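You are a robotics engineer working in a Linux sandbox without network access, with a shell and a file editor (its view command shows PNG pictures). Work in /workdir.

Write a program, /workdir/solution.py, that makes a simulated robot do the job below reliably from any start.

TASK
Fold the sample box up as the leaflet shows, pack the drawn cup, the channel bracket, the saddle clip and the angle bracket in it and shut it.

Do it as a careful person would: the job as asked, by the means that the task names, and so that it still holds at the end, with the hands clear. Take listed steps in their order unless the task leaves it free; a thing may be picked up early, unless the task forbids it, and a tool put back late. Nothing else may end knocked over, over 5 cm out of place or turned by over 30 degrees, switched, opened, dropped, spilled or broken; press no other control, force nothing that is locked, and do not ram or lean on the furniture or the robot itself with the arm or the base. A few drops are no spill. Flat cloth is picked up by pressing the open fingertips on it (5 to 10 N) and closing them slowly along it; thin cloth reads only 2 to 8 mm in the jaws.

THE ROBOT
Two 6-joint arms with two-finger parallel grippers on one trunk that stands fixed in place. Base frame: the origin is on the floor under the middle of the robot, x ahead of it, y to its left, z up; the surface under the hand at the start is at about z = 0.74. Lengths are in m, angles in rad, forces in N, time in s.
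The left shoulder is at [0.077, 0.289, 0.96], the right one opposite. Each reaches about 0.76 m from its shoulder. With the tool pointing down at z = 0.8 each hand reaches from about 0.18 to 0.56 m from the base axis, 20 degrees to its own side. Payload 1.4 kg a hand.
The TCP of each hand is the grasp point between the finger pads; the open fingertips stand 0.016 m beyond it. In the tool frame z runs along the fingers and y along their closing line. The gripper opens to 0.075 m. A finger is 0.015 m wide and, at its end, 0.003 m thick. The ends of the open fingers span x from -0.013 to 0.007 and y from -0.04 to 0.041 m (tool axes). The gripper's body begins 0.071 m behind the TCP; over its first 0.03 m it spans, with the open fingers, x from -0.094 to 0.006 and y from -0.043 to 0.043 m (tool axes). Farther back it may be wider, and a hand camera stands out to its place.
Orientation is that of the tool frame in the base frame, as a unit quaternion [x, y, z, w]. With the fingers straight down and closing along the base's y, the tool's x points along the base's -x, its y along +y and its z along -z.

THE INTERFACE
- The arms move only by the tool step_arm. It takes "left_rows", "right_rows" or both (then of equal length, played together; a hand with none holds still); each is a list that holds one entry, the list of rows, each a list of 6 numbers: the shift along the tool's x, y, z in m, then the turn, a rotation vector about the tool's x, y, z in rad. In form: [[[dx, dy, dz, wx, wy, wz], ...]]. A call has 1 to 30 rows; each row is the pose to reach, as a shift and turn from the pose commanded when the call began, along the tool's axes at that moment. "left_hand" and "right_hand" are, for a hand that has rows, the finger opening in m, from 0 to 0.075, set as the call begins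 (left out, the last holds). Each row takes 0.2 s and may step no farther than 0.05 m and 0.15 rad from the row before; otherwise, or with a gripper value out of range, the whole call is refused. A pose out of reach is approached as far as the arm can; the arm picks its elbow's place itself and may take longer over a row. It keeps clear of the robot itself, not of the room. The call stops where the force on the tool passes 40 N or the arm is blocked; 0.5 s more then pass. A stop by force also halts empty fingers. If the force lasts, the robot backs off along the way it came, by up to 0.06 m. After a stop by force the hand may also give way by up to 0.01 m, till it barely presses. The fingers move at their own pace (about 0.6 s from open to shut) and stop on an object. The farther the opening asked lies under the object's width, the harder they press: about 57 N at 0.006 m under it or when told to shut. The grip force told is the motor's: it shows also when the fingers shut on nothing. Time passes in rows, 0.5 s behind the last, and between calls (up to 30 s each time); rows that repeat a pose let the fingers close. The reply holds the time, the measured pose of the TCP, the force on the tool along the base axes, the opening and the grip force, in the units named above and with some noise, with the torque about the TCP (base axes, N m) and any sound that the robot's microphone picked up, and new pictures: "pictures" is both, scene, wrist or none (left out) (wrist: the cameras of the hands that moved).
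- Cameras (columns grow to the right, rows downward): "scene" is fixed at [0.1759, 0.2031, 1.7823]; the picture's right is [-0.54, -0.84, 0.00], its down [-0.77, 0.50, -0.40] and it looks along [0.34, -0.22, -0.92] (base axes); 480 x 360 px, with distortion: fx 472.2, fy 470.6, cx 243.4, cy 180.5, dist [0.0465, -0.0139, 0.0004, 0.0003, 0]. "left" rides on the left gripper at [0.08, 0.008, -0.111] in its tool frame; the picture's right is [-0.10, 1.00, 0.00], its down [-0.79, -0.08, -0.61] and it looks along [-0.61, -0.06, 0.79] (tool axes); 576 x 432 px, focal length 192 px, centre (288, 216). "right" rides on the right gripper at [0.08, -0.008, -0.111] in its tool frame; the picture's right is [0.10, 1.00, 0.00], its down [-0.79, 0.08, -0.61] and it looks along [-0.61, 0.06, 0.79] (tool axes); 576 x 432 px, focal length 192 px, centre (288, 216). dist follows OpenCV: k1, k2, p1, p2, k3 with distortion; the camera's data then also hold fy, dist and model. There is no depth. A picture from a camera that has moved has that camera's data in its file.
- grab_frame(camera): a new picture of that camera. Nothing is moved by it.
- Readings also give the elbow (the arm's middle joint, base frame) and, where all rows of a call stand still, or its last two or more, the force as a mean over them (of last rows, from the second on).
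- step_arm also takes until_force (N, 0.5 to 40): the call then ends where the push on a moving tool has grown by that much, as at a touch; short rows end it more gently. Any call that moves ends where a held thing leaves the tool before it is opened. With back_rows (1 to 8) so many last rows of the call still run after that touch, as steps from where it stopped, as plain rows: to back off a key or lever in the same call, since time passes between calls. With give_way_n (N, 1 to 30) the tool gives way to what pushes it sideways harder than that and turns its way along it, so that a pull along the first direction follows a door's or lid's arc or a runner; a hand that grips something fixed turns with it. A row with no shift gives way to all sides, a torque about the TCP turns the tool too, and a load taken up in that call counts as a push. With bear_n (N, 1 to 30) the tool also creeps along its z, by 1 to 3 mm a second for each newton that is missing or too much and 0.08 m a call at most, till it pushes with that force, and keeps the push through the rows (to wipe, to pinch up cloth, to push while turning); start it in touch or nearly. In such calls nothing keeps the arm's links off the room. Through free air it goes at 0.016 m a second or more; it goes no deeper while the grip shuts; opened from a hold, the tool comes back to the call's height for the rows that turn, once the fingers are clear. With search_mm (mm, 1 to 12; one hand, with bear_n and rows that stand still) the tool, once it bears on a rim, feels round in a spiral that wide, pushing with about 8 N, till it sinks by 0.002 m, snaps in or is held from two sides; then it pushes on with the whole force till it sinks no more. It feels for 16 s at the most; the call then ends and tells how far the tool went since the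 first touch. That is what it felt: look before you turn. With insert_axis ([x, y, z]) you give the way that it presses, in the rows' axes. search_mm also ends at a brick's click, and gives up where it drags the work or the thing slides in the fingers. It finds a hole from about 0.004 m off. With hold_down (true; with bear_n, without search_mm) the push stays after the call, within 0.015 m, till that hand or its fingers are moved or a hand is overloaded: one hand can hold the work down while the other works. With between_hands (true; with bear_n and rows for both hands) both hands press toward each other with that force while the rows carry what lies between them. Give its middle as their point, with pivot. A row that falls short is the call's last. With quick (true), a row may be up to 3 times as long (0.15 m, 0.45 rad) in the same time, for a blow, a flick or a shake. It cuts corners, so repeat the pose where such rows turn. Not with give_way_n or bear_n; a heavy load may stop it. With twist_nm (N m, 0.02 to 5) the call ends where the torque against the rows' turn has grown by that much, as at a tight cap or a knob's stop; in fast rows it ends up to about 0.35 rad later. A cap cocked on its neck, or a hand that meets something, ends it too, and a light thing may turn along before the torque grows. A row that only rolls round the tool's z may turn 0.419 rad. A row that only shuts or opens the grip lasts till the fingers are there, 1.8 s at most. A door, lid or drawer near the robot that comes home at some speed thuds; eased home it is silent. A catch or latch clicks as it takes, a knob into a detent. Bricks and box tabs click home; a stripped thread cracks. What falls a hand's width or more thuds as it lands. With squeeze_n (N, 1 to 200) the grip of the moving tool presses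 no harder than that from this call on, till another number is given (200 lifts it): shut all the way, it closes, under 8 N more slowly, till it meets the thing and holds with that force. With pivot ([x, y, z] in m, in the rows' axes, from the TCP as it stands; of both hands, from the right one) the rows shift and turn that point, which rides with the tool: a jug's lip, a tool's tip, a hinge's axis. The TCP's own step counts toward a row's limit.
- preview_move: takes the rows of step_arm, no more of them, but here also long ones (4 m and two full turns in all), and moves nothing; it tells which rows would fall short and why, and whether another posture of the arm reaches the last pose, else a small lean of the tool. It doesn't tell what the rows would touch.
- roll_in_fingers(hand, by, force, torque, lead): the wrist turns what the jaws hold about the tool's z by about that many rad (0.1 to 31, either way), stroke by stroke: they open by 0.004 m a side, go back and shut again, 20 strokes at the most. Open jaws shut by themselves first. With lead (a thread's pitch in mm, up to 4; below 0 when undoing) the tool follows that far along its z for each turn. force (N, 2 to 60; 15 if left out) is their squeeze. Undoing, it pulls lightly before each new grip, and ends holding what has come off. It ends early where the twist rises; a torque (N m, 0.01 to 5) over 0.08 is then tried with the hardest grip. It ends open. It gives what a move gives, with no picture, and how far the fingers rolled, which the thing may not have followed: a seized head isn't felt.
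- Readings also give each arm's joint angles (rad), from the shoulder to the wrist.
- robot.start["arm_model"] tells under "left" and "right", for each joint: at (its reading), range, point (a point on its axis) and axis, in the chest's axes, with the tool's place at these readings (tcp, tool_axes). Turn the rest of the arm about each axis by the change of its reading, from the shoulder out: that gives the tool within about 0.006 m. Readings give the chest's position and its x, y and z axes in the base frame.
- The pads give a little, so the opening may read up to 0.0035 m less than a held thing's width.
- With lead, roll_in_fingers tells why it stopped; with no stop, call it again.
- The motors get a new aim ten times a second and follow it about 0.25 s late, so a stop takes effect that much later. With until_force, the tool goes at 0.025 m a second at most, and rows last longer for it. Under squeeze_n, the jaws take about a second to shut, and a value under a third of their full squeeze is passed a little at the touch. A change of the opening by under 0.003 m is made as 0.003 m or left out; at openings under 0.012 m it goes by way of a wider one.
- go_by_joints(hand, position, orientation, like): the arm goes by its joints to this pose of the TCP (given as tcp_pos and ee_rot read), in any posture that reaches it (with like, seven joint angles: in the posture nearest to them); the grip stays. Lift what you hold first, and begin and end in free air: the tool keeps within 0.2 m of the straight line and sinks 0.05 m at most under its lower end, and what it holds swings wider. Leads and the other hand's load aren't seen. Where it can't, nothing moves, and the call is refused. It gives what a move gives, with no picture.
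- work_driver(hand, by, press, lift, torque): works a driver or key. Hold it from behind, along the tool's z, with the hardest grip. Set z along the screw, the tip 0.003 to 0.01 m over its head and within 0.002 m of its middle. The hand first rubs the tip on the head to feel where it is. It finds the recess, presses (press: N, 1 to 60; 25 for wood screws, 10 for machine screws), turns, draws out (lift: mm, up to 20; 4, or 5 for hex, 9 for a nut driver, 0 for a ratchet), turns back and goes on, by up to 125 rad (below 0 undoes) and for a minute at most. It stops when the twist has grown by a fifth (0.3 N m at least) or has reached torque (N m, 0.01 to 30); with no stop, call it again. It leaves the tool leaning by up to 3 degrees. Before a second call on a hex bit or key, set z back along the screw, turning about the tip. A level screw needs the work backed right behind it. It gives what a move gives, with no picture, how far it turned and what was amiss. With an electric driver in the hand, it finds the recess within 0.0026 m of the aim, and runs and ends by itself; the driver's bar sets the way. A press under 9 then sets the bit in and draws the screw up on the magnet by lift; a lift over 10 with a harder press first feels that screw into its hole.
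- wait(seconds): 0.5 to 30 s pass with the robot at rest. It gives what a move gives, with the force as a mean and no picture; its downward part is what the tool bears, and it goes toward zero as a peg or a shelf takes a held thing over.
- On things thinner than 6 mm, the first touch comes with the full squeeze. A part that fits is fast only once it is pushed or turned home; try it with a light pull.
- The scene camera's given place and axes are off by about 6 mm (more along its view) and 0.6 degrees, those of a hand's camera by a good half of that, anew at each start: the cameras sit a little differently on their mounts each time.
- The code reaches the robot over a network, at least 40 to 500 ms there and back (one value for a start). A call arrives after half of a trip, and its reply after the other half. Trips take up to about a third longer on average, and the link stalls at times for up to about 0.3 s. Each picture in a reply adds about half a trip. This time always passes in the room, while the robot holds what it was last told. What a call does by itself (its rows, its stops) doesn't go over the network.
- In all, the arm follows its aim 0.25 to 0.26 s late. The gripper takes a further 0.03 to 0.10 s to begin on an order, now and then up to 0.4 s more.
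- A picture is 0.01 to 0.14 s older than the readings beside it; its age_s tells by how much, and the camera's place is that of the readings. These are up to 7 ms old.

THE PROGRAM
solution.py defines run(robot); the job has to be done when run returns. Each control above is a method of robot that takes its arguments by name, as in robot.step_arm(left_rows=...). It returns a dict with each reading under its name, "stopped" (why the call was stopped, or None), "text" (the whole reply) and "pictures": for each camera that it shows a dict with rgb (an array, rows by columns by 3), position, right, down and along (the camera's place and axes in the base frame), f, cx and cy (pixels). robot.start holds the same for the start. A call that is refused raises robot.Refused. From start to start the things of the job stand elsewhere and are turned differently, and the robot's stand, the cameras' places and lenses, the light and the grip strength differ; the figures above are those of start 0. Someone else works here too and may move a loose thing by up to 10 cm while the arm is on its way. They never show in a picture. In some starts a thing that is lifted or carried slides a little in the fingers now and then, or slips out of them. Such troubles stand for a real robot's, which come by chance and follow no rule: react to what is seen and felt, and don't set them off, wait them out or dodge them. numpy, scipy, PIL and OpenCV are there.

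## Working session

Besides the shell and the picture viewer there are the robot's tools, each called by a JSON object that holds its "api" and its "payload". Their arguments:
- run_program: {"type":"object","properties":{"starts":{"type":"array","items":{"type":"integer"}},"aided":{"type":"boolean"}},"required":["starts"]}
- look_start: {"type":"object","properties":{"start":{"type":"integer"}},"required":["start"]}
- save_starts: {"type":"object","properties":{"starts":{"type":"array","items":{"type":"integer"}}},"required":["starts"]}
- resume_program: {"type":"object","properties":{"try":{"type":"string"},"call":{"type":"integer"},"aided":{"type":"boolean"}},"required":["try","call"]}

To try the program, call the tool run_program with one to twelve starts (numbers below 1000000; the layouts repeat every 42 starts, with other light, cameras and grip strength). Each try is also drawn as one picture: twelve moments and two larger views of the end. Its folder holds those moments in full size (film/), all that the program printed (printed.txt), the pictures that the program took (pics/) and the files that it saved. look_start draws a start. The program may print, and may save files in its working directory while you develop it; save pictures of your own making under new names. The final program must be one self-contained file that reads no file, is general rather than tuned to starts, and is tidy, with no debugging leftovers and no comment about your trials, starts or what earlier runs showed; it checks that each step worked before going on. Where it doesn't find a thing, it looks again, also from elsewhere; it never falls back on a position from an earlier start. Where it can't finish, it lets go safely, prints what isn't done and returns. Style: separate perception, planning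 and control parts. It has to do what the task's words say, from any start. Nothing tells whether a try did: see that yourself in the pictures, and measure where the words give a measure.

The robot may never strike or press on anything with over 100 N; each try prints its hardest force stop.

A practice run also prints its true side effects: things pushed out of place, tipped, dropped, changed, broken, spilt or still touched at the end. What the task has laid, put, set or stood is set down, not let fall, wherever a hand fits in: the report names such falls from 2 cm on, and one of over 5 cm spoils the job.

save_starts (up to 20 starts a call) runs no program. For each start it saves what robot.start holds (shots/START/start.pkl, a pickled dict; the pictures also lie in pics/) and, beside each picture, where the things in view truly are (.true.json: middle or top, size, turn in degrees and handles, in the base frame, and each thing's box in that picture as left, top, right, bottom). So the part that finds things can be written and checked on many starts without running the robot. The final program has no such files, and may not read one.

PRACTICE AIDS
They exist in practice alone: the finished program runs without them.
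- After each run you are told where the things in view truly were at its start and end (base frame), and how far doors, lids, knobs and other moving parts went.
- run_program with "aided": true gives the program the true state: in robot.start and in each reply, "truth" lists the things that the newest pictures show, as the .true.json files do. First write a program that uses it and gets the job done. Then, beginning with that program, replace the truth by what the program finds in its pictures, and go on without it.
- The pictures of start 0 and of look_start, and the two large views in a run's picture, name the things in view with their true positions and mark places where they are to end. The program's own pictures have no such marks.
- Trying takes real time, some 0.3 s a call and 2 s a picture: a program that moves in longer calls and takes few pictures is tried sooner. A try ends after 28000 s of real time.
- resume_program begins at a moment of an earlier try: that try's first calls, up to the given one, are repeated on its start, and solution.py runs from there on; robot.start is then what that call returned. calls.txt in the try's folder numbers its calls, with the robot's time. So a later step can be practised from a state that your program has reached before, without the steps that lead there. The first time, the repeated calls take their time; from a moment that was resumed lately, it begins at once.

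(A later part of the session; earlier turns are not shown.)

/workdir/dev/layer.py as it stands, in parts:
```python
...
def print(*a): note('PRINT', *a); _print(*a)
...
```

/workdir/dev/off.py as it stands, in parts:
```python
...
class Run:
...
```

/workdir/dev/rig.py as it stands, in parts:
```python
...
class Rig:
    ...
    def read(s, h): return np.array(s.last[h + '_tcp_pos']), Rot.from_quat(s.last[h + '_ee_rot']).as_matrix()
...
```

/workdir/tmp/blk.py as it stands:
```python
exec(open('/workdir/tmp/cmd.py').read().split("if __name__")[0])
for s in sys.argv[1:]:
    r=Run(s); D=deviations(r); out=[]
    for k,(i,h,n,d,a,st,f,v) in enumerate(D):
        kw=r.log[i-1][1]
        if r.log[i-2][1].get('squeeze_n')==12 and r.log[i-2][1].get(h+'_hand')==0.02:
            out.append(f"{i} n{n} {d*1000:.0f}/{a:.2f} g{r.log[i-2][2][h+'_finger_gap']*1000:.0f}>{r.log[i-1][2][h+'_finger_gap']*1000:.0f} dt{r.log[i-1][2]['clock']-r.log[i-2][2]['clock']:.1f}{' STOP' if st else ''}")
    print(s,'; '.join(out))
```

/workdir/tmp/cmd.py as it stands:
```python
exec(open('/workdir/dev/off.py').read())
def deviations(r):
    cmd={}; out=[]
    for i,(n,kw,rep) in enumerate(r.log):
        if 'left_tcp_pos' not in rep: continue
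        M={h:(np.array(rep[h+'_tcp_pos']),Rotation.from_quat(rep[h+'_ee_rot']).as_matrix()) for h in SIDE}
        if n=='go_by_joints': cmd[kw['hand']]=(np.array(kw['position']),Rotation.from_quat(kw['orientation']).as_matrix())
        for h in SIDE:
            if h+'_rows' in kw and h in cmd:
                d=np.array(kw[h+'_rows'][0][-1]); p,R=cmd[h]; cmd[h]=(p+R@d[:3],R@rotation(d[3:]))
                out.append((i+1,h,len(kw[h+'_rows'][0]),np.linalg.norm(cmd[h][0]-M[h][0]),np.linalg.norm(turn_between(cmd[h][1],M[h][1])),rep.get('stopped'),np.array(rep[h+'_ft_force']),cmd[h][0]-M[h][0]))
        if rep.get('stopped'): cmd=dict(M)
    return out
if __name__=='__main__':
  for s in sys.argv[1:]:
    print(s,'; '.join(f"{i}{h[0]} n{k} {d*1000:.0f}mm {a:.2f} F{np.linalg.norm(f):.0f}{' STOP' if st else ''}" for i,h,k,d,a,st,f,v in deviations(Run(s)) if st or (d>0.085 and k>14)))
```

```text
truly, at the end (base frame, m): sample box middle [0.384, -0.028, 0.741], turned -2.0 degrees; channel bracket middle [0.351, -0.051, 0.752], turned 131.0 degrees; sample box wall top middle [0.382, -0.106, 0.792], turned to 94.4 degrees (shut 90.0, open 0.0); sample box front wall middle [0.382, -0.11, 0.767], turned to 89.5 degrees (shut 90.0, open 0.0); sample box inner wall middle [0.382, -0.102, 0.767], turned to 84.8 degrees (shut 90.0, open 0.0); sample box lid flap middle [0.382, -0.098, 0.767], turned to 85.7 degrees (shut 90.0, open 0.0); sample box left back ear middle [0.329, 0.052, 0.767], turned to 90.0 degrees (shut 90.0, open 0.0); sample box back wall middle [0.387, 0.055, 0.767], turned to 87.7 degrees (shut 90.0, open 0.0); sample box left side middle [0.298, -0.025, 0.767], turned to 90.2 degrees (shut 90.0, open 0.0); sample box left lid wing middle [0.303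, -0.021, 0.77], turned to 90.3 degrees (shut 90.0, open 0.0); sample box lid middle [0.385, -0.021, 0.79], turned to 94.1 degrees (shut 90.0, open 0.0)
truly, parts that move: sample box left side turns from 90 (shut) to 0 (open) degrees: 0 at the start, 0 to 156.2 on the way, 90.2 at the end; sample box left lid wing turns from 90 (shut) to 0 (open) degrees: 0 at the start, 0 to 166.5 on the way, 90.3 at the end; sample box left back ear turns from 90 (shut) to 0 (open) degrees: 0 at the start, -61.5 to 163.1 on the way, 90 at the end; sample box left front ear turns from 90 (shut) to 0 (open) degrees: -0 at the start, -61.6 to 152 on the way, 89.6 at the end; sample box lid turns from 90 (shut) to 0 (open) degrees: 0 at the start, -1.4 to 94.1 on the way, 94.1 at the end; sample box back wall turns from 90 (shut) to 0 (open) degrees: -0 at the start, -1.3 to 90.5 on the way, 87.7 at the end; sample box front wall turns from 90 (shut) to 0 (open) degrees: -0 at the start, -0.2 to 90.6 on the way, 89.5 at the end; sample box lid flap turns from 90 (shut) to 0 (open) degrees: 0 at the start, 0 to 112 on the way, 85.7 at the end
Trying to fold the wings and the flap: the box has crept too close to the table's edge
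The box is folded, packed and shut.

start 168036: the program ran to its end; ended at 2055 s after 1039 calls; force stops 0; side effects: none; picture: runs/068_start168036/film.png
truly, at the start (base frame, m): sample box middle [0.496, 0.001, 0.741], turned 16.0 degrees; drawn cup middle [0.636, -0.213, 0.749], turned 117.0 degrees; sample box inside top [0.495, 0.003, 0.743], turned 16.0 degrees; channel bracket middle [0.4, -0.229, 0.749], turned 73.0 degrees; saddle clip middle [0.639, 0.246, 0.749], turned 90.0 degrees; angle bracket middle [0.651, 0.328, 0.749], turned -11.0 degrees; sample box left side middle [0.388, -0.029, 0.741], turned to 0.0 degrees (shut 90.0, open 0.0); sample box left front ear middle [0.418, -0.133, 0.741], turned to -0.0 degrees (shut 90.0, open 0.0); sample box left back ear middle [0.359, 0.073, 0.741], turned to 0.0 degrees (shut 90.0, open 0.0); sample box front wall middle [0.525, -0.102, 0.741], turned to -0.0 degrees (shut 90.0, open 0.0); sample box wall top middle [0.533, -0.13, 0.741], turned to -0.0 degrees (shut 90.0, open 0.0); sample box lid flap middle [0.412, 0.296, 0.741], turned to 0.0 degrees (shut 90.0, open 0.0); sample box inner wall middle [0.541, -0.157, 0.741], turned to -0.0 degrees (shut 90.0, open 0.0); sample box back wall middle [0.466, 0.104, 0.741], turned to -0.0 degrees (shut 90.0, open 0.0); sample box left lid wing middle [0.34, 0.178, 0.741], turned to 0.0 degrees (shut 90.0, open 0.0); sample box right side middle [0.604, 0.032, 0.741], turned to 0.0 degrees (shut 90.0, open 0.0)
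truly, at the end (base frame, m): sample box middle [0.387, -0.022, 0.741], turned 0.0 degrees; channel bracket middle [0.355, -0.045, 0.752], turned 132.0 degrees; sample box wall top middle [0.387, -0.101, 0.792], turned to 93.6 degrees (shut 90.0, open 0.0); sample box front wall middle [0.387, -0.104, 0.767], turned to 89.5 degrees (shut 90.0, open 0.0); sample box inner wall middle [0.387, -0.097, 0.767], turned to 85.6 degrees (shut 90.0, open 0.0); sample box lid flap middle [0.387, -0.093, 0.77], turned to 86.9 degrees (shut 90.0, open 0.0); sample box left back ear middle [0.329, 0.056, 0.767], turned to 90.0 degrees (shut 90.0, open 0.0); sample box back wall middle [0.387, 0.06, 0.767], turned to 87.6 degrees (shut 90.0, open 0.0); sample box left side middle [0.3, -0.022, 0.767], turned to 89.7 degrees (shut 90.0, open 0.0); sample box left lid wing middle [0.305, -0.018, 0.772], turned to 90.4 degrees (shut 90.0, open 0.0); sample box lid middle [0.387, -0.015, 0.792], turned to 92.8 degrees (shut 90.0, open 0.0)
truly, parts that move: sample box left side turns from 90 (shut) to 0 (open) degrees: 0 at the start, 0 to 147.1 on the way, 89.7 at the end; sample box left front ear turns from 90 (shut) to 0 (open) degrees: -0 at the start, -28.9 to 152.3 on the way, 89.6 at the end; sample box left back ear turns from 90 (shut) to 0 (open) degrees: 0 at the start, -28.9 to 161.8 on the way, 90 at the end; sample box front wall turns from 90 (shut) to 0 (open) degrees: -0 at the start, -0.2 to 90.6 on the way, 89.5 at the end; sample box wall top turns from 90 (shut) to 0 (open) degrees: -0 at the start, -0.2 to 98.2 on the way, 93.6 at the end; sample box lid flap turns from 90 (shut) to 0 (open) degrees: 0 at the start, 0 to 114.6 on the way, 86.9 at the end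; sample box inner wall turns from 90 (shut) to 0 (open) degrees: -0 at the start, -1.6 to 109.8 on the way, 85.6 at the end; sample box back wall turns from 90 (shut) to 0 (open) degrees: -0 at the start, -1.3 to 90.5 on the way, 87.6 at the end
Trying to fold the wings and the flap: stopped in row 7 (left hand): the arm was blocked (hand on something outside); the commanded pose is now the measured one
The box is folded, packed and shut.

start 378038: the program ran to its end; ended at 1930 s after 946 calls; force stops 0; side effects: none; picture: runs/068_start378038/film.png
truly, at the start (base frame, m): sample box middle [0.434, 0.054, 0.741], turned 171.0 degrees; drawn cup middle [0.435, -0.354, 0.749], turned -94.0 degrees; sample box inside top [0.433, 0.052, 0.743], turned 171.0 degrees; channel bracket middle [0.349, -0.304, 0.749], turned 85.0 degrees; saddle clip middle [0.645, 0.353, 0.749], turned -63.0 degrees; angle bracket middle [0.382, 0.367, 0.749], turned -158.0 degrees; sample box right lid wing middle [0.301, -0.14, 0.741], turned to 0.0 degrees (shut 90.0, open 0.0); sample box right back ear middle [0.307, -0.034, 0.741], turned to 0.0 degrees (shut 90.0, open 0.0); sample box lid middle [0.402, -0.153, 0.741], turned to -0.0 degrees (shut 90.0, open 0.0); sample box back wall middle [0.417, -0.052, 0.741], turned to -0.0 degrees (shut 90.0, open 0.0); sample box right front ear middle [0.339, 0.177, 0.741], turned to -0.0 degrees (shut 90.0, open 0.0); sample box lid flap middle [0.387, -0.249, 0.741], turned to 0.0 degrees (shut 90.0, open 0.0); sample box right side middle [0.323, 0.071, 0.741], turned to -0.0 degrees (shut 90.0, open 0.0); sample box front wall middle [0.45, 0.16, 0.741], turned to -0.0 degrees (shut 90.0, open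 0.0); sample box left lid wing middle [0.502, -0.171, 0.741], turned to 0.0 degrees (shut 90.0, open 0.0); sample box wall top middle [0.454, 0.189, 0.741], turned to -0.0 degrees (shut 90.0, open 0.0)
truly, at the end (base frame, m): sample box middle [0.387, 0.015, 0.741], turned 178.0 degrees; sample box inside top [0.387, 0.014, 0.743], turned 178.0 degrees; sample box wall top middle [0.389, 0.094, 0.792], turned to 91.0 degrees (shut 90.0, open 0.0); sample box front wall middle [0.39, 0.097, 0.767], turned to 89.4 degrees (shut 90.0, open 0.0); sample box inner wall middle [0.389, 0.09, 0.767], turned to 88.2 degrees (shut 90.0, open 0.0); sample box lid flap middle [0.389, 0.087, 0.765], turned to 88.1 degrees (shut 90.0, open 0.0); sample box right back ear middle [0.327, -0.061, 0.767], turned to 89.8 degrees (shut 90.0, open 0.0); sample box back wall middle [0.385, -0.066, 0.767], turned to 90.2 degrees (shut 90.0, open 0.0); sample box right side middle [0.301, 0.018, 0.767], turned to 89.5 degrees (shut 90.0, open 0.0); sample box right lid wing middle [0.305, 0.015, 0.77], turned to 90.6 degrees (shut 90.0, open 0.0); sample box lid middle [0.387, 0.01, 0.789], turned to 92.1 degrees (shut 90.0, open 0.0)
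truly, parts that move: sample box right lid wing turns from 90 (shut) to 0 (open) degrees: 0 at the start, 0 to 168 on the way, 90.6 at the end; sample box right back ear turns from 90 (shut) to 0 (open) degrees: 0 at the start, -29.9 to 161.5 on the way, 89.8 at the end; sample box lid turns from 90 (shut) to 0 (open) degrees: -0 at the start, -1.2 to 92.1 on the way, 92.1 at the end; sample box back wall turns from 90 (shut) to 0 (open) degrees: -0 at the start, -1.3 to 90.5 on the way, 90.2 at the end; sample box right front ear turns from 90 (shut) to 0 (open) degrees: -0 at the start, -30 to 152 on the way, 89.6 at the end; sample box lid flap turns from 90 (shut) to 0 (open) degrees: 0 at the start, 0 to 115 on the way, 88.1 at the end; sample box right side turns from 90 (shut) to 0 (open) degrees: -0 at the start, -0 to 147.3 on the way, 89.5 at the end; sample box front wall turns from 90 (shut) to 0 (open) degrees: -0 at the start, -0.2 to 90.5 on the way, 89.4 at the end
Trying to fold up the sides: stopped in row 4 (left hand): the arm was blocked; the commanded pose is now the measured one
The box is folded, packed and shut.

start 840039: the program ran to its end; ended at 1601 s after 907 calls; force stops 0; side effects: none; picture: runs/068_start840039/film.png
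truly, at the start (base frame, m): sample box middle [0.459, -0.145, 0.741], turned 18.0 degrees; drawn cup middle [0.393, -0.402, 0.749], turned 148.0 degrees; sample box inside top [0.458, -0.143, 0.743], turned 18.0 degrees; channel bracket middle [0.569, -0.451, 0.749], turned -54.0 degrees; saddle clip middle [0.505, 0.201, 0.749], turned -12.0 degrees; angle bracket middle [0.617, 0.173, 0.749], turned 112.0 degrees; sample box left front ear middle [0.385, -0.282, 0.741], turned to -0.0 degrees (shut 90.0, open 0.0); sample box left side middle [0.352, -0.18, 0.741], turned to 0.0 degrees (shut 90.0, open 0.0); sample box left back ear middle [0.319, -0.078, 0.741], turned to 0.0 degrees (shut 90.0, open 0.0); sample box front wall middle [0.492, -0.247, 0.741], turned to -0.0 degrees (shut 90.0, open 0.0); sample box lid flap middle [0.364, 0.147, 0.741], turned to 0.0 degrees (shut 90.0, open 0.0); sample box wall top middle [0.501, -0.274, 0.741], turned to -0.0 degrees (shut 90.0, open 0.0); sample box inner wall middle [0.51, -0.301, 0.741], turned to -0.0 degrees (shut 90.0, open 0.0); sample box back wall middle [0.425, -0.043, 0.741], turned to -0.0 degrees (shut 90.0, open 0.0); sample box left lid wing middle [0.296, 0.026, 0.741], turned to 0.0 degrees (shut 90.0, open 0.0); sample box right front ear middle [0.598, -0.212, 0.741], turned to -0.0 degrees (shut 90.0, open 0.0)
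truly, at the end (base frame, m): sample box middle [0.375, -0.019, 0.741], turned 2.0 degrees; sample box inside top [0.375, -0.018, 0.743], turned 2.0 degrees; channel bracket middle [0.345, -0.045, 0.752], turned -54.0 degrees; sample box wall top middle [0.378, -0.098, 0.792], turned to 93.6 degrees (shut 90.0, open 0.0); sample box front wall middle [0.378, -0.101, 0.767], turned to 89.5 degrees (shut 90.0, open 0.0); sample box inner wall middle [0.378, -0.094, 0.767], turned to 85.6 degrees (shut 90.0, open 0.0); sample box lid flap middle [0.378, -0.09, 0.766], turned to 85.5 degrees (shut 90.0, open 0.0); sample box left back ear middle [0.315, 0.057, 0.767], turned to 90.0 degrees (shut 90.0, open 0.0); sample box back wall middle [0.373, 0.063, 0.767], turned to 87.7 degrees (shut 90.0, open 0.0); sample box left side middle [0.289, -0.022, 0.767], turned to 89.7 degrees (shut 90.0, open 0.0); sample box left lid wing middle [0.293, -0.017, 0.77], turned to 90.1 degrees (shut 90.0, open 0.0); sample box lid middle [0.375, -0.012, 0.79], turned to 94.3 degrees (shut 90.0, open 0.0)
truly, parts that move: sample box left front ear turns from 90 (shut) to 0 (open) degrees: -0 at the start, -28.2 to 151.5 on the way, 89.6 at the end; sample box left side turns from 90 (shut) to 0 (open) degrees: 0 at the start, 0 to 147 on the way, 89.7 at the end; sample box left back ear turns from 90 (shut) to 0 (open) degrees: 0 at the start, -28.2 to 161.3 on the way, 90 at the end; sample box front wall turns from 90 (shut) to 0 (open) degrees: -0 at the start, -0.2 to 90.5 on the way, 89.5 at the end; sample box lid flap turns from 90 (shut) to 0 (open) degrees: 0 at the start, 0 to 112.7 on the way, 85.5 at the end; sample box wall top turns from 90 (shut) to 0 (open) degrees: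 -0 at the start, -0.2 to 98.3 on the way, 93.6 at the end; sample box inner wall turns from 90 (shut) to 0 (open) degrees: -0 at the start, -1.4 to 110.3 on the way, 85.6 at the end; sample box back wall turns from 90 (shut) to 0 (open) degrees: -0 at the start, -1.1 to 90.6 on the way, 87.7 at the end
Trying to fold the wings and the flap: stopped in row 7 (left hand): the arm was blocked (hand on something outside); the commanded pose is now the measured one
The box is folded, packed and shut.
```

```bash
cd /workdir; for d in $(ls runs | grep 068_); do echo "## $d $(grep -o 'edge [0-9.]*' runs/$d/notes.txt | head -1)"; grep -B1 "PRINT.*crept" runs/$d/notes.txt | grep look | cut -c1-110; done; python3 tmp/blk.py $(ls runs | grep 068_start) | cut -c1-620; awk '/=== 6/{p=1} p' runs/068_start22/notes.txt | cut -c1-130
```

```text
## 068_start13179 edge 0.248
[620 t1139] look r25 q0.97:124 at 399,151,-1 err -2,1,-0 w1 ri=85(90) fl=12(20) nw=-1(0)
## 068_start168036 edge 0.344
## 068_start22 edge 0.264
[685 t1148] look r27 q0.95:125 at 393,171,3 err -4,1,0 w2 ri=85(93) in=95(86) fl=10(19) nw=6(7) fbe=97(91)
## 068_start24 edge 0.348
[568 t1061] look l23 q0.93:127 at 423,-138,2 err 0,-3,0 w1 ri=85(93) fl=12(22) nw=-1(0) fw=12(22)
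## 068_start2424 edge 0.232
[562 t1008] look l22 q0.96:121 at 383,-160,3 err -1,-2,-0 w2 ri=85(92) fl=12(19) nw=1(0) fw=12(18)
## 068_start32668 edge 0.248
[549 t948] look l23 q0.96:129 at 392,-152,2 err -2,-2,-0 w2 ri=85(92) in=95(87) fl=12(21) nw=-1(0) fw=12(18)
## 068_start378038 edge 0.284
## 068_start4274 edge 0.24
[682 t1273] look l27 q0.96:122 at 383,-157,2 err -3,-2,0 w3 ri=85(94) fl=12(19) nw=1(0)
## 068_start490 edge 0.196
## 068_start63035 edge 0.244
[515 t839] look l21 q0.93:123 at 389,-159,1 err -1,-1,0 w3 ri=85(94) fl=12(19) nw=1(0) fw=12(21)
## 068_start840039 edge 0.3
## 068_start995 edge 0.188
068_start13179 171 n4 100/0.29 g64>61 dt2.1; 181 n7 121/0.38 g63>46 dt2.7 STOP; 276 n4 29/0.02 g61>44 dt2.3; 284 n4 32/0.04 g49>45 dt1.7; 295 n7 45/0.09 g56>46 dt2.2; 409 n6 42/0.09 g66>60 dt2.0; 416 n10 58/0.17 g63>50 dt2.9; 565 n4 91/0.27 g56>21 dt3.2; 575 n4 103/0.31 g55>49 dt2.1; 585 n7 122/0.39 g55>38 dt2.7 STOP; 608 n4 49/0.03 g60>58 dt1.6; 615 n7 59/0.10 g59>54 dt2.2; 662 n4 37/0.03 g56>55 dt1.6; 672 n7 51/0.12 g57>48 dt2.6
068_start168036 200 n4 100/0.29 g61>60 dt1.8; 207 n7 106/0.33 g60>53 dt2.3; 304 n4 33/0.05 g65>59 dt2.5; 314 n7 48/0.11 g62>56 dt2.3; 455 n6 49/0.08 g64>62 dt2.1; 464 n10 62/0.15 g62>51 dt3.5; 619 n4 104/0.30 g62>60 dt2.2; 626 n7 119/0.38 g59>38 dt3.0 STOP; 650 n4 51/0.04 g60>58 dt2.2; 660 n7 60/0.10 g59>50 dt2.4; 673 n4 39/0.03 g58>56 dt2.2; 683 n7 50/0.10 g54>49 dt2.8
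068_start22 161 n4 95/0.29 g62>60 dt1.9; 168 n7 119/0.39 g62>46 dt2.6 STOP; 231 n4 52/0.17 g45>26 dt2.1; 242 n4 35/0.03 g44>35 dt2.0; 251 n4 32/0.01 g46>41 dt1.9; 262 n7 49/0.08 g44>32 dt2.3; 270 n7 49/0.06 g40>25 dt2.1; 279 n7 28/0.18 g27>19 dt1.6 STOP; 407 n6 47/0.11 g64>51 dt2.8; 414 n10 60/0.15 g64>55 dt2.6; 569 n4 87/0.26 g58>34 dt2.0; 576 n4 100/0.30 g53>51 dt1.4; 583 n7 120/0.39 g58>40 dt2.6 STOP; 607 n4 46/0.05 g60>58 dt1.8; 614 n7 56/0.13 g59>39 dt3.1; 625 n4 34/0.02 g59>50 dt1.9; 636 n7 35/0.03 g21>20 dt2.0; 647 n7 35/0.04 g22>19 dt1.9; 658 n7 34/0.04 g21>20 dt2.0
068_start24 152 n4 103/0.30 g59>59 dt1.6; 159 n7 116/0.36 g60>44 dt3.2 STOP; 277 n4 35/0.05 g65>64 dt2.1; 287 n7 49/0.11 g63>59 dt2.6; 378 n6 52/0.08 g62>59 dt2.0; 385 n10 62/0.14 g60>51 dt3.4; 525 n4 105/0.32 g59>56 dt2.1; 535 n7 105/0.33 g58>37 dt2.8; 542 n7 105/0.33 g40>38 dt2.7; 555 n4 48/0.04 g60>58 dt2.1; 563 n7 58/0.10 g60>54 dt2.7; 607 n4 38/0.02 g58>56 dt2.0; 614 n7 51/0.11 g56>47 dt2.6
068_start2424 171 n4 95/0.28 g65>62 dt2.1; 181 n7 108/0.34 g66>52 dt2.8; 258 n4 33/0.04 g63>61 dt2.1; 265 n7 47/0.12 g60>50 dt2.8; 353 n6 49/0.08 g62>59 dt1.9; 360 n10 61/0.16 g60>52 dt2.8; 525 n4 102/0.30 g59>57 dt1.7; 535 n7 106/0.33 g62>50 dt2.3; 548 n4 43/0.06 g57>54 dt2.1; 557 n7 52/0.12 g59>44 dt3.0; 602 n4 34/0.04 g57>55 dt2.1; 611 n7 46/0.12 g58>52 dt2.1
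068_start32668 166 n4 96/0.28 g63>61 dt2.0; 173 n7 106/0.32 g63>57 dt2.0; 248 n4 31/0.03 g64>54 dt2.0; 259 n7 45/0.10 g62>52 dt2.1; 372 n6 45/0.10 g63>60 dt2.4; 379 n10 59/0.17 g63>51 dt3.2; 514 n4 102/0.31 g57>55 dt2.0; 524 n7 109/0.34 g58>47 dt2.4; 534 n4 47/0.05 g58>57 dt1.4; 544 n7 57/0.11 g58>52 dt2.6; 586 n4 37/0.04 g59>57 dt2.0; 593 n7 49/0.11 g60>52 dt2.5
068_start378038 188 n4 99/0.29 g64>60 dt2.2; 195 n7 109/0.33 g63>56 dt2.4; 304 n4 32/0.03 g64>60 dt2.3; 311 n7 45/0.11 g63>56 dt2.3; 397 n6 47/0.09 g62>58 dt2.6; 407 n10 60/0.16 g63>50 dt3.2; 539 n4 96/0.29 g58>43 dt2.3; 549 n4 104/0.31 g57>52 dt1.8; 556 n7 106/0.34 g60>39 dt3.4; 569 n4 44/0.05 g58>56 dt1.8; 579 n7 54/0.12 g59>46 dt2.8; 592 n4 32/0.03 g59>55 dt2.3; 601 n7 44/0.10 g58>49 dt2.6
068_start4274 195 n4 96/0.28 g65>62 dt2.1; 205 n7 120/0.38 g62>47 dt2.7 STOP; 270 n4 31/0.03 g64>56 dt2.2; 281 n7 45/0.11 g64>47 dt2.9; 470 n6 44/0.11 g59>52 dt2.8; 480 n10 50/0.14 g61>36 dt3.5; 487 n10 58/0.18 g57>51 dt2.9; 643 n4 95/0.28 g61>39 dt2.5; 650 n4 107/0.32 g58>52 dt1.7; 657 n7 108/0.34 g50>39 dt2.6; 670 n4 44/0.06 g59>58 dt1.6; 677 n7 54/0.13 g59>43 dt3.1; 719 n4 34/0.04 g57>55 dt2.1; 729 n7 48/0.14 g57>42 dt3.0
068_start490 171 n4 100/0.29 g64>62 dt2.4; 178 n7 107/0.32 g64>59 dt2.6; 225 n4 34/0.04 g65>64 dt1.9; 235 n7 46/0.11 g62>58 dt2.9; 326 n6 47/0.08 g61>58 dt2.8; 336 n10 61/0.16 g62>50 dt3.6; 469 n4 101/0.30 g59>57 dt2.4; 477 n7 122/0.39 g58>41 dt3.3 STOP; 501 n4 45/0.05 g58>57 dt2.4; 511 n7 53/0.11 g60>50 dt2.9; 524 n4 33/0.03 g56>54 dt2.4; 534 n7 44/0.10 g57>53 dt3.0
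068_start63035 173 n4 97/0.28 g64>62 dt1.9; 183 n7 107/0.33 g61>57 dt2.5; 231 n4 32/0.01 g67>65 dt1.8; 240 n7 44/0.09 g66>55 dt2.5; 334 n6 45/0.08 g62>60 dt2.3; 343 n10 60/0.16 g61>51 dt3.2; 477 n4 102/0.29 g60>58 dt1.9; 487 n7 106/0.32 g63>54 dt2.3; 500 n4 44/0.04 g59>58 dt1.6; 510 n7 54/0.11 g60>53 dt2.0; 556 n4 34/0.04 g58>57 dt1.4; 566 n7 45/0.11 g60>55 dt2.1
068_start840039 179 n4 98/0.28 g66>62 dt2.0; 189 n7 106/0.32 g68>59 dt2.5; 238 n4 33/0.03 g62>61 dt1.4; 248 n7 46/0.09 g63>55 dt2.1; 340 n6 47/0.08 g62>60 dt2.1; 350 n10 61/0.16 g60>51 dt2.9; 494 n4 98/0.30 g60>58 dt2.0; 501 n7 117/0.39 g60>36 dt3.7 STOP; 525 n4 46/0.05 g61>59 dt1.4; 535 n7 55/0.10 g60>56 dt2.2; 548 n4 33/0.03 g55>54 dt1.5; 557 n7 45/0.09 g55>51 dt2.7
068_start995 180 n4 99/0.29 g64>63 dt1.5; 190 n7 127/0.42 g63>44 dt3.8 STOP; 254 n4 32/0.02 g61>60 dt1.5; 264 n7 46/0.12 g63>48 dt3.0; 406 n6 44/0.08 g64>63 dt2.0; 413 n10 60/0.17 g62>51 dt2.8; 548 n4 103/0.30 g61>58 dt1.6; 557 n7 122/0.38 g60>36 dt3.6 STOP; 581 n4 44/0.04 g59>57 dt2.0; 591 n7 53/0.12 g59>48 dt2.7; 604 n4 32/0.03 g56>54 dt1.6; 614 n7 45/0.13 g57>45 dt2.6
[538 t885] === 6 fold the wings and the flap
[543 t897] look l40 q0.91:163 at 389,54,-1 err 4,-3,-0 w3 ri=85(95) in=95(84) fbe=97(92)
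[543 t897] slide front
[556 t912] look l41 q0.92:176 at 382,150,-0 err 3,-1,1 w3 ri=85(93) in=95(86) fbe=97(92)
[561 t922] look r20 q0.91:112 at 376,152,-0 err -3,1,1 w1 ri=85(93) in=95(86) fbe=97(92) fw=-0(0)
[561 t922] stroke 16 18 -3 -> False
[571 t940] stroke 16 18 -5 -> True
[578 t955] stroke 24 18 -3
[583 t967]    > stopped in row 7 (right hand): the arm was blocked (hand on something outside); the commanded pose is now the meas
[583 t967] PRINT Trying to fold the wings and the flap: stopped in row 7 (right hand): the arm was blocked (hand on something outs
[583 t967] let_go
[596 t990] look r21 q0.91:113 at 376,151,-0 err -3,0,1 w1 ri=85(93) in=95(86) fbe=97(92) fw=18(17)
[599 t996] look r22 q0.89:180 at 380,151,-1 err 1,0,0 w2 ri=85(93) in=95(86) fl=-0(0) fbe=97(92)
[599 t996] stroke 16 18 -3 -> True
[609 t1014] stroke 24 18 -3 -> True
[619 t1036] look r23 q0.91:123 at 377,156,-1 err -3,1,0 w2 ri=85(93) in=95(86) fl=12(19) nw=0(0) fbe=97(91)
[619 t1036] stroke 16 18 -3
[623 t1041]    > right hand out of reach, approached as far as the arm can: row 9 (row 9: the arm would meet the robot's body; sho
[627 t1051] stroke 24 18 -3
[634 t1059]    > right hand out of reach, approached as far as the arm can: row 9 (row 9: the arm would meet the robot's body; sho
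[638 t1069] stroke 24 18 -5
[645 t1077]    > right hand out of reach, approached as far as the arm can: row 9 (row 9: the arm would meet the robot's body; sho
[649 t1088] stroke 24 18 -2
[656 t1096]    > right hand out of reach, approached as far as the arm can: row 10 (row 10: the arm would meet the robot's body; s
[660 t1106] PRINT Trying to fold the wings and the flap: the finger slips off the edge of the card
[660 t1106] let_go
[676 t1130] look r24,s4,l42 q0.09:100/0.92:309/0.91:101 at 397,170,3 err -0,-0,-0 w4 ri=85(93) in=95(86) fl=12(19) nw=12(7) fbe=97
[679 t1136] look r25 q0.93:122 at 395,171,3 err -2,0,0 w1 ri=85(93) in=95(86) fl=12(19) nw=12(7) fbe=97(91) fw=18(17)
[682 t1142] look r26 q0.92:179 at 397,170,3 err -0,-0,0 w2 ri=85(93) in=95(86) fl=10(19) nw=12(7) fbe=97(91)
[685 t1148] look r27 q0.95:125 at 393,171,3 err -4,1,0 w2 ri=85(93) in=95(86) fl=10(19) nw=6(7) fbe=97(91)
[685 t1148] PRINT Trying to fold the wings and the flap: the box has crept too close to the table's edge
[685 t1148] let_go
[692 t1162] cpu 76
```

```bash
cd /workdir; python3 - <<'E'
exec(open('/workdir/dev/off.py').read())
r=Run('068_start22')
for i in (623,634):
    n,kw,rep=r.log[i-1]; print(n,{k:(len(v[0]) if 'rows' in k else v) for k,v in kw.items()}); print([l for l in rep['text'].split('\n') if 'reach' in l]); print(rep['right_joint angles'], rep['right_elbow'], rep['left_tcp_pos'])
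E
X=1 python3 tmp/lg.py 068_start22 r 616 640 rw lid; grep -l "meet the robot" runs/06*/notes.txt; grep -h "meet the robot" runs/06[468]*/notes.txt | wc -l; sed -n 1,116p src/s1_arm.py | grep -n -A12 "def trunk_gap"
```

```text
step_arm {'right_rows': 12}
["right hand out of reach, approached as far as the arm can: row 9 (row 9: the arm would meet the robot's body; short by 0.007 m and 0.017 rad)"]
[0.82, 0.428, 0.0, 2.307, 0.3, 1.52, -0.684] [0.1482, -0.205, 1.2001] [0.2821, 0.4041, 0.9176]
step_arm {'right_rows': 12}
["right hand out of reach, approached as far as the arm can: row 9 (row 9: the arm would meet the robot's body; short by 0.005 m and 0.017 rad)"]
[0.817, 0.428, 0.0, 2.307, 0.3, 1.517, -0.684] [0.1491, -0.206, 1.2] [0.2822, 0.4039, 0.9174]
616 s10 G -12,268,33 at -10,271,34 F 0,0,0 ft 1,-1,-1 g68 rot 1,-1,0 ap385 sl0.44 | 0,0
617 s19 G -52,249,76 at -51,247,76 F 0,0,0 ft 1,-1,-2 g59 rot 0,0,0 ap390 sl0.89 | 0,0
618 w0 G -52,249,76 at -52,249,76 F 0,0,0 ft 1,-1,0 g59 rot 0,0,0 ap390 sl0.89 | 0,0
620 s3 G -66,245,23 at -67,247,21 F 0,0,0 ft 0,1,2 g68 rot 0,0,0 ap374 sl0.78 | 0,0
621 s1 G -66,245,13 at -68,247,12 F 0,0,0 ft 1,1,2 g68 rot 0,0,0 ap375 sl0.77 | 0,0
622 s1 G -66,245,13 at -65,244,13 F 0,0,0 ft -1,1,2 g68 rot 0,0,0 ap372 sl0.78 | 0,0
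623 s12 G -66,245,3 at -68,249,3 F 0,0,-25 ft -1,1,23 g68 rot 0,1,0 ap373 sl0.76 | 0,0
624 s16 G -66,245,3 at -64,246,4 F 3,0,-25 ft -6,2,18 g59 rot 1,1,0 ap374 sl0.91 | 12,0
625 s4 G -66,245,3 at -68,245,3 F 2,0,-20 ft -7,1,14 g50 rot 0,1,0 ap381 sl0.86 | 27,0
626 w0 G -66,245,3 at -66,243,2 F 2,0,-20 ft -5,0,12 g39 rot 0,1,-1 ap383 sl0.87 | 22,0
627 s10 G -66,245,33 at -54,230,49 F 0,0,0 ft 0,1,-2 g68 rot 3,-3,-2 ap376 sl0.78 | 7,0
628 s4 G -66,245,23 at -51,231,39 F 0,0,0 ft 2,-2,-1 g68 rot 4,-2,-1 ap366 sl0.79 | 7,0
629 g0 G -66,245,23 at -62,241,31 F 0,0,0 ft 0,0,2 g68 rot 2,-1,-1 ap371 sl0.77 | 7,0
630 s1 G -66,245,13 at -67,247,13 F 0,0,0 ft -1,1,2 g68 rot 1,1,0 ap372 sl0.76 | 7,0
631 s1 G -66,245,13 at -68,247,11 F 0,0,0 ft -3,1,1 g68 rot 0,0,0 ap373 sl0.77 | 7,0
632 s1 G -66,245,13 at -64,242,14 F 0,0,0 ft 2,-2,-2 g68 rot 0,0,0 ap371 sl0.78 | 7,0
633 s1 G -66,245,13 at -65,244,14 F 0,0,0 ft 1,-1,-1 g68 rot 0,0,0 ap372 sl0.77 | 7,0
634 s12 G -66,245,3 at -68,249,3 F 0,0,-25 ft 0,1,23 g68 rot 0,1,0 ap373 sl0.76 | 3,0
635 s16 G -66,245,3 at -51,245,3 F 3,0,-25 ft -2,0,12 g21 rot 3,0,-1 ap376 sl0.91 | 3,0
636 s7 G -66,245,3 at -52,244,-2 F 2,0,-20 ft -6,2,10 g20 rot 4,1,-2 ap392 sl0.74 | 3,0
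637 w0 G -66,245,3 at -51,243,-2 F 2,0,-20 ft -6,2,10 g20 rot 4,1,-2 ap392 sl0.74 | 3,0
638 s10 G -66,245,33 at -53,231,48 F 0,0,0 ft 0,0,-2 g68 rot 3,-2,-2 ap377 sl0.60 | 7,0
639 s5 G -66,245,23 at -50,232,38 F 0,0,0 ft 1,0,0 g68 rot 4,-3,-1 ap368 sl0.76 | 7,0
640 g0 G -66,245,23 at -61,241,31 F 0,0,0 ft -1,1,1 g68 rot 2,-1,0 ap370 sl0.75 | 7,0
runs/062_start0/notes.txt
runs/062_start1/notes.txt
runs/062_start13/notes.txt
runs/062_start16/notes.txt
runs/062_start2/notes.txt
runs/062_start3/notes.txt
runs/062_start4/notes.txt
runs/064_start11/notes.txt
runs/064_start13/notes.txt
runs/064_start16/notes.txt
runs/064_start18/notes.txt
runs/064_start2/notes.txt
runs/064_start21/notes.txt
runs/064_start4/notes.txt
runs/064_start41/notes.txt
runs/064_start7/notes.txt
runs/066_start10/notes.txt
runs/066_start12/notes.txt
runs/066_start14/notes.txt
runs/066_start15/notes.txt
runs/066_start17/notes.txt
runs/066_start19/notes.txt
runs/066_start20/notes.txt
runs/066_start22/notes.txt
runs/066_start25/notes.txt
runs/066_start27/notes.txt
runs/068_start13179/notes.txt
runs/068_start22/notes.txt
runs/068_start32668/notes.txt
runs/068_start4274/notes.txt
runs/068_start63035/notes.txt
runs/068_start840039/notes.txt
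runs/068_start995/notes.txt
78
51:def trunk_gap(balls):
52-    """Room between the spheres and the shelf that carries the arms."""
53-    return (np.linalg.norm(np.maximum(abs(balls[:, :3] - SHELF_MIDDLE) - SHELF_HALF, 0), axis=1) - balls[:, 3]).min()
54-
55-
56-def behind_shelf(eye, rays, margin=0.012):
57-    """Which rays from the eye meet the shelf."""
58-    low, high = ((SHELF_MIDDLE + sign * (SHELF_HALF + margin) - eye) / (rays + 1e-12) for sign in (-1, 1))
59-    return np.minimum(low, high).max(-1).clip(0) < np.maximum(low, high).min(-1)
60-
61-
62-class Posture:
63-    """An arm at given joint angles: the TCP's pose p, R and each joint's pivot and axis."""
```

```bash
cd /workdir; awk '/=== 2/{p=1} /=== 4/{p=0} p' runs/068_start22/notes.txt | cut -c1-150;  X=1 python3 tmp/lg.py 068_start22 l 222 283 rs | cut -c1-120
```

```text
[116 t180] === 2 fold up the sides
[118 t189] drag
[123 t197] look l15 q0.94:133 at 443,44,12 err 3,1,0 w3
[125 t202] drag
[130 t210] look l16 q0.91:135 at 400,52,7 err 4,1,-0 w3
[132 t216] drag
[137 t223] look l17 q0.93:114 at 395,49,3 err 4,0,1 w3
[139 t227] drag
[144 t234] look l18 q0.92:115 at 385,51,2 err 4,1,0 w3
[148 t241] look r11 q0.89:78 at 381,51,1 err 1,1,0 w4
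[156 t254] look l19 q0.95:79 at 379,49,1 err -1,-2,0 w2 fs=-2(0)
[156 t254] stroke 16 16 -3 -> True
[163 t269] stroke 24 16 -3
[168 t281]    > stopped in row 7 (left hand): the arm was blocked; the commanded pose is now the measured one
[168 t281] PRINT Trying to fold up the sides: stopped in row 7 (left hand): the arm was blocked; the commanded pose is now the measured one
[168 t281] let_go
[180 t304] look r12 q0.89:81 at 380,51,2 err -0,0,1 w5 fs=12(15)
[188 t318] look l20 q0.93:82 at 378,50,2 err -2,-1,1 w2 fs=10(15)
[191 t320] look l21 q0.93:82 at 378,50,2 err -2,-1,1 w3 fs=9(15)
[191 t320] push_over 12 153
[220 t352] look l22 q0.84:102 at 376,51,3 err -2,-1,0 w2 fs=86(87) ffe=-12(-13) fbe=-12(-12)
[223 t358] look l23 q0.92:90 at 376,51,3 err -2,-1,1 w2 ns=-1(0)
[223 t358] stroke 16 16 -3
[229 t364]    > left hand out of reach, approached as far as the arm can: row 6 (row 6: the arm would meet the robot's body; short by 0.007 m and 0.03
[233 t374] stroke 16 16 -5
[240 t382]    > left hand out of reach, approached as far as the arm can: row 6 (row 6: the arm would meet the robot's body; short by 0.008 m and 0.03
[244 t392] stroke 16 16 -2
[249 t398]    > left hand out of reach, approached as far as the arm can: row 6 (row 6: the arm would meet the robot's body; short by 0.003 m and 0.01
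[253 t408] stroke 24 16 -3
[260 t415]    > left hand out of reach, approached as far as the arm can: row 6 (row 6: the arm would meet the robot's body; short by 0.008 m and 0.03
[264 t425] stroke 24 16 -5
[268 t430]    > left hand out of reach, approached as far as the arm can: row 5 (row 5: the arm would meet the robot's body; short by 0.003 m and 0.01
[272 t441] stroke 24 16 -2
[277 t447]    > left hand out of reach, approached as far as the arm can: row 7 (row 7: the arm would meet the robot's body; short by 0.008 m and 0.03
[279 t452]    > stopped in row 4 (left hand): the held thing left the tool; the commanded pose is now the measured one -> False
[282 t458] PRINT Trying to fold up the sides: the finger slips off the edge of the card
[282 t458] let_go
[294 t482] look l24 q0.74:79 at 374,47,1 err -9,-3,-0 w1 ns=12(47)
[294 t482] slide far side
[308 t497] look l25,s3,r13 q0.43:97/0.84:290/0.78:93 at 386,52,-0 err -1,-2,1 w2 ns=12(47)
[313 t511] look r14 q0.87:85 at 387,55,-0 err 0,1,0 w4 ns=12(47)
[322 t525] look l26 q0.93:82 at 384,52,-0 err -2,-2,0 w1 ns=50(47)
[325 t528] look l27 q0.92:101 at 383,52,-0 err -3,-2,0 w2 ns=49(47) nfe=-0(0) nbe=1(0)
[328 t532] look l28 q0.93:98 at 383,52,-0 err -3,-2,0 w2 ns=49(47) nfe=-0(0) nbe=2(0)
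[328 t532] push_over 49 151
[357 t563] look l29 q0.92:119 at 384,52,-0 err -3,-2,1 w2 ns=86(87) nfe=-12(-13) nbe=-12(-13)
[357 t563] === 3 turn in the front ears
[361 t572] look l30 q0.92:110 at 392,57,-1 err 4,3,0 w1 ns=85(87) nfe=-13(-13)
[361 t572] turn_ear near front ear 152
[373 t599] look l31 q0.89:108 at 391,57,-0 err 5,1,1 w2 ns=85(87) nfe=91(89)
[377 t607] look l32 q0.90:128 at 386,56,-0 err -0,-0,0 w0 fs=88(86) ffe=-12(-12)
[377 t607] turn_ear far front ear 152
[389 t633] look l33 q0.90:131 at 386,56,-0 err -0,-0,1 w0 fs=89(87) ffe=93(88)
222 w0 G -57,-55,76 at -56,-55,76 F 0,0,0 ft 2,1,-1 g61 rot 0,0,0 ap92 sl0.88 | 0
224 s3 G -71,-54,23 at -71,-55,23 F 0,0,0 ft 1,-1,3 g74 rot 0,0,0 ap75 sl0.75 | 0
225 s1 G -71,-54,13 at -72,-56,12 F 0,0,0 ft 1,-1,1 g74 rot 0,0,0 ap74 sl0.74 | 0
226 s1 G -71,-54,13 at -68,-51,13 F 0,0,0 ft -1,-2,0 g74 rot 0,0,0 ap69 sl0.76 | 0
227 s1 G -71,-54,13 at -69,-51,13 F 0,0,0 ft 0,1,-1 g74 rot 0,-1,0 ap70 sl0.75 | 0
228 s1 G -71,-54,13 at -72,-55,13 F 0,0,0 ft 0,0,0 g74 rot 0,0,0 ap74 sl0.74 | 0
229 s12 G -71,-54,3 at -73,-56,2 F 0,0,-25 ft 0,-2,11 g74 rot 0,0,0 ap74 sl0.73 | 0
230 s16 G -71,-54,3 at -77,-54,2 F 3,0,-25 ft -9,-2,8 g45 rot 0,1,1 ap72 sl0.85 | 10
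231 s4 G -71,-54,3 at -26,-29,12 F 2,0,-20 ft -3,-2,1 g26 rot -9,-3,5 ap44 sl1.01 | 2
232 w0 G -71,-54,3 at -27,-30,12 F 2,0,-20 ft -1,0,1 g20 rot -9,-3,5 ap45 sl1.01 | 2
233 s10 G -71,-54,33 at -42,-32,65 F 0,0,0 ft 1,-1,-1 g74 rot -8,-4,4 ap71 sl0.83 | 2
234 s4 G -71,-54,23 at -41,-33,56 F 0,0,0 ft 2,2,-1 g74 rot -9,-4,2 ap72 sl0.75 | 2
235 g0 G -71,-54,23 at -66,-49,31 F 0,0,0 ft 0,0,1 g74 rot -2,-1,0 ap75 sl0.73 | 2
236 s1 G -71,-54,13 at -73,-58,11 F 0,0,0 ft 0,0,1 g74 rot 0,1,0 ap76 sl0.72 | 2
237 s1 G -71,-54,13 at -72,-54,12 F 0,0,0 ft -1,0,-2 g74 rot 0,0,0 ap74 sl0.72 | 2
238 s1 G -71,-54,13 at -68,-51,16 F 0,0,0 ft 0,0,-1 g74 rot -1,-1,0 ap72 sl0.72 | 2
239 s1 G -71,-54,13 at -70,-54,14 F 0,0,0 ft -2,-3,1 g74 rot 0,0,0 ap74 sl0.72 | 2
240 s12 G -71,-54,3 at -72,-56,2 F 0,0,-25 ft -1,0,11 g74 rot 0,0,0 ap75 sl0.71 | 2
241 s19 G -71,-54,3 at -76,-54,3 F 3,0,-25 ft -7,-2,6 g44 rot 0,1,1 ap72 sl0.85 | 13
242 s4 G -71,-54,3 at -78,-55,5 F 2,0,-20 ft -7,0,3 g35 rot 0,1,1 ap63 sl0.87 | 24
243 w0 G -71,-54,3 at -78,-56,5 F 2,0,-20 ft -8,-2,3 g34 rot 0,1,1 ap64 sl0.87 | 24
244 s10 G -71,-54,33 at -39,-31,69 F 0,0,0 ft 1,-1,-2 g74 rot -9,-4,4 ap74 sl0.83 | 8
245 s3 G -71,-54,23 at -39,-32,57 F 0,0,0 ft 3,2,0 g74 rot -9,-4,2 ap73 sl0.78 | 8
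246 g0 G -71,-54,23 at -66,-51,30 F 0,0,0 ft 2,2,0 g74 rot -2,-1,0 ap74 sl0.77 | 8
247 s1 G -71,-54,13 at -72,-56,13 F 0,0,0 ft 0,1,1 g74 rot 0,1,0 ap74 sl0.76 | 8
248 s1 G -71,-54,13 at -71,-54,12 F 0,0,0 ft 0,0,0 g74 rot 0,0,0 ap72 sl0.76 | 8
249 s12 G -71,-54,3 at -73,-56,2 F 0,0,-25 ft 0,1,14 g74 rot 0,0,0 ap74 sl0.75 | 8
250 s14 G -71,-54,3 at -72,-54,3 F 3,0,-25 ft -6,-1,9 g46 rot 0,0,1 ap71 sl0.86 | 15
251 s4 G -71,-54,3 at -75,-54,3 F 2,0,-20 ft -7,-1,5 g41 rot 0,1,2 ap62 sl0.88 | 26
252 w0 G -71,-54,3 at -74,-53,3 F 2,0,-20 ft -6,-1,5 g41 rot -1,1,2 ap61 sl0.89 | 26
253 s10 G -71,-54,33 at -45,-33,61 F 0,0,0 ft 1,1,-2 g74 rot -7,-3,3 ap68 sl0.82 | 9
254 s4 G -71,-54,23 at -43,-35,51 F 0,0,0 ft 2,2,-2 g74 rot -8,-3,2 ap71 sl0.77 | 9
255 g0 G -71,-54,23 at -66,-50,30 F 0,0,0 ft -1,-1,2 g74 rot -2,-1,0 ap75 sl0.75 | 9
256 s1 G -71,-54,13 at -72,-55,12 F 0,0,0 ft 1,0,1 g74 rot -1,1,0 ap74 sl0.74 | 9
257 s1 G -71,-54,13 at -72,-53,13 F 0,0,0 ft -2,0,-1 g74 rot 0,0,0 ap73 sl0.75 | 9
258 s1 G -71,-54,13 at -69,-54,14 F 0,0,0 ft 3,1,-1 g74 rot -1,0,0 ap73 sl0.74 | 9
259 s1 G -71,-54,13 at -70,-55,13 F 0,0,0 ft -1,-3,0 g74 rot 0,0,0 ap73 sl0.75 | 9
260 s12 G -71,-54,3 at -71,-56,2 F 0,0,-25 ft 1,0,12 g74 rot 0,0,0 ap74 sl0.73 | 9
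261 s16 G -71,-54,3 at -72,-54,3 F 3,0,-25 ft -6,-2,8 g44 rot -1,1,1 ap71 sl0.86 | 18
262 s7 G -71,-54,3 at -74,-54,7 F 2,0,-20 ft -11,-4,4 g32 rot -1,2,2 ap56 sl0.70 | 42
263 w0 G -71,-54,3 at -73,-53,8 F 2,0,-20 ft -9,-2,7 g30 rot -1,2,2 ap57 sl0.69 | 43
264 s10 G -71,-54,33 at -40,-32,66 F 0,0,0 ft 0,-1,-2 g74 rot -8,-3,5 ap69 sl0.65 | 19
265 s5 G -71,-54,23 at -40,-31,56 F 0,0,0 ft 2,3,-1 g74 rot -9,-4,2 ap71 sl0.75 | 19
266 g0 G -71,-54,23 at -66,-48,31 F 0,0,0 ft 1,0,2 g74 rot -2,-1,1 ap77 sl0.73 | 19
267 s1 G -71,-54,13 at -72,-55,12 F 0,0,0 ft -1,1,2 g74 rot 0,1,1 ap76 sl0.73 | 19
268 s12 G -71,-54,3 at -73,-55,2 F 0,0,-25 ft 1,0,10 g74 rot 0,1,0 ap76 sl0.71 | 19
269 s19 G -71,-54,3 at -68,-51,5 F 3,0,-25 ft -6,-2,8 g40 rot -2,1,2 ap70 sl0.86 | 30
270 s7 G -71,-54,3 at -66,-52,12 F 2,0,-20 ft -9,-4,6 g25 rot -3,2,2 ap55 sl0.70 | 61
271 w0 G -71,-54,3 at -62,-51,16 F 2,0,-20 ft -6,-1,9 g20 rot -3,2,2 ap55 sl0.69 | 68
272 s10 G -71,-54,33 at -39,-29,68 F 0,0,0 ft 1,-1,-2 g74 rot -9,-4,5 ap70 sl0.66 | 33
273 s5 G -71,-54,23 at -37,-28,59 F 0,0,0 ft 2,2,0 g74 rot -10,-4,3 ap70 sl0.79 | 33
274 g0 G -71,-54,23 at -67,-49,30 F 0,0,0 ft 1,2,0 g74 rot -2,-1,1 ap74 sl0.77 | 33
275 s1 G -71,-54,13 at -72,-55,12 F 0,0,0 ft 0,0,1 g74 rot 0,1,0 ap74 sl0.76 | 33
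276 s1 G -71,-54,13 at -70,-53,13 F 0,0,0 ft 1,0,-2 g74 rot 0,0,0 ap73 sl0.76 | 33
277 s12 G -71,-54,3 at -73,-56,1 F 0,0,-25 ft 0,0,16 g74 rot 1,0,0 ap74 sl0.75 | 33
278 s14 G -71,-54,3 at -57,-51,3 F 3,0,-25 ft -1,-3,6 g27 rot -3,0,2 ap66 sl0.87 | 59
279 s7 G -71,-54,3 at -55,-52,0 F 2,0,-20 ft -1,0,0 g19 rot -15,1,5 ap55 sl1.00 STOP 76
280 s7 G -71,-54,3 at -55,-53,-6 F 2,0,-20 ft -4,-1,18 g18 rot -3,1,2 ap56 sl0.75 | 89
281 w0 G -71,-54,3 at -54,-52,-6 F 2,0,-20 ft -3,-1,17 g18 rot -3,0,2 ap56 sl0.75 | 89
282 s10 G -71,-54,33 at -71,-52,32 F 0,0,0 ft 0,1,-1 g74 rot 1,-1,0 ap64 sl0.61 | 48
283 s3 G -100,-49,46 at -97,-48,46 F 0,0,0 ft -3,-1,1 g74 rot 0,0,0 ap63 sl0.61 | 48
```

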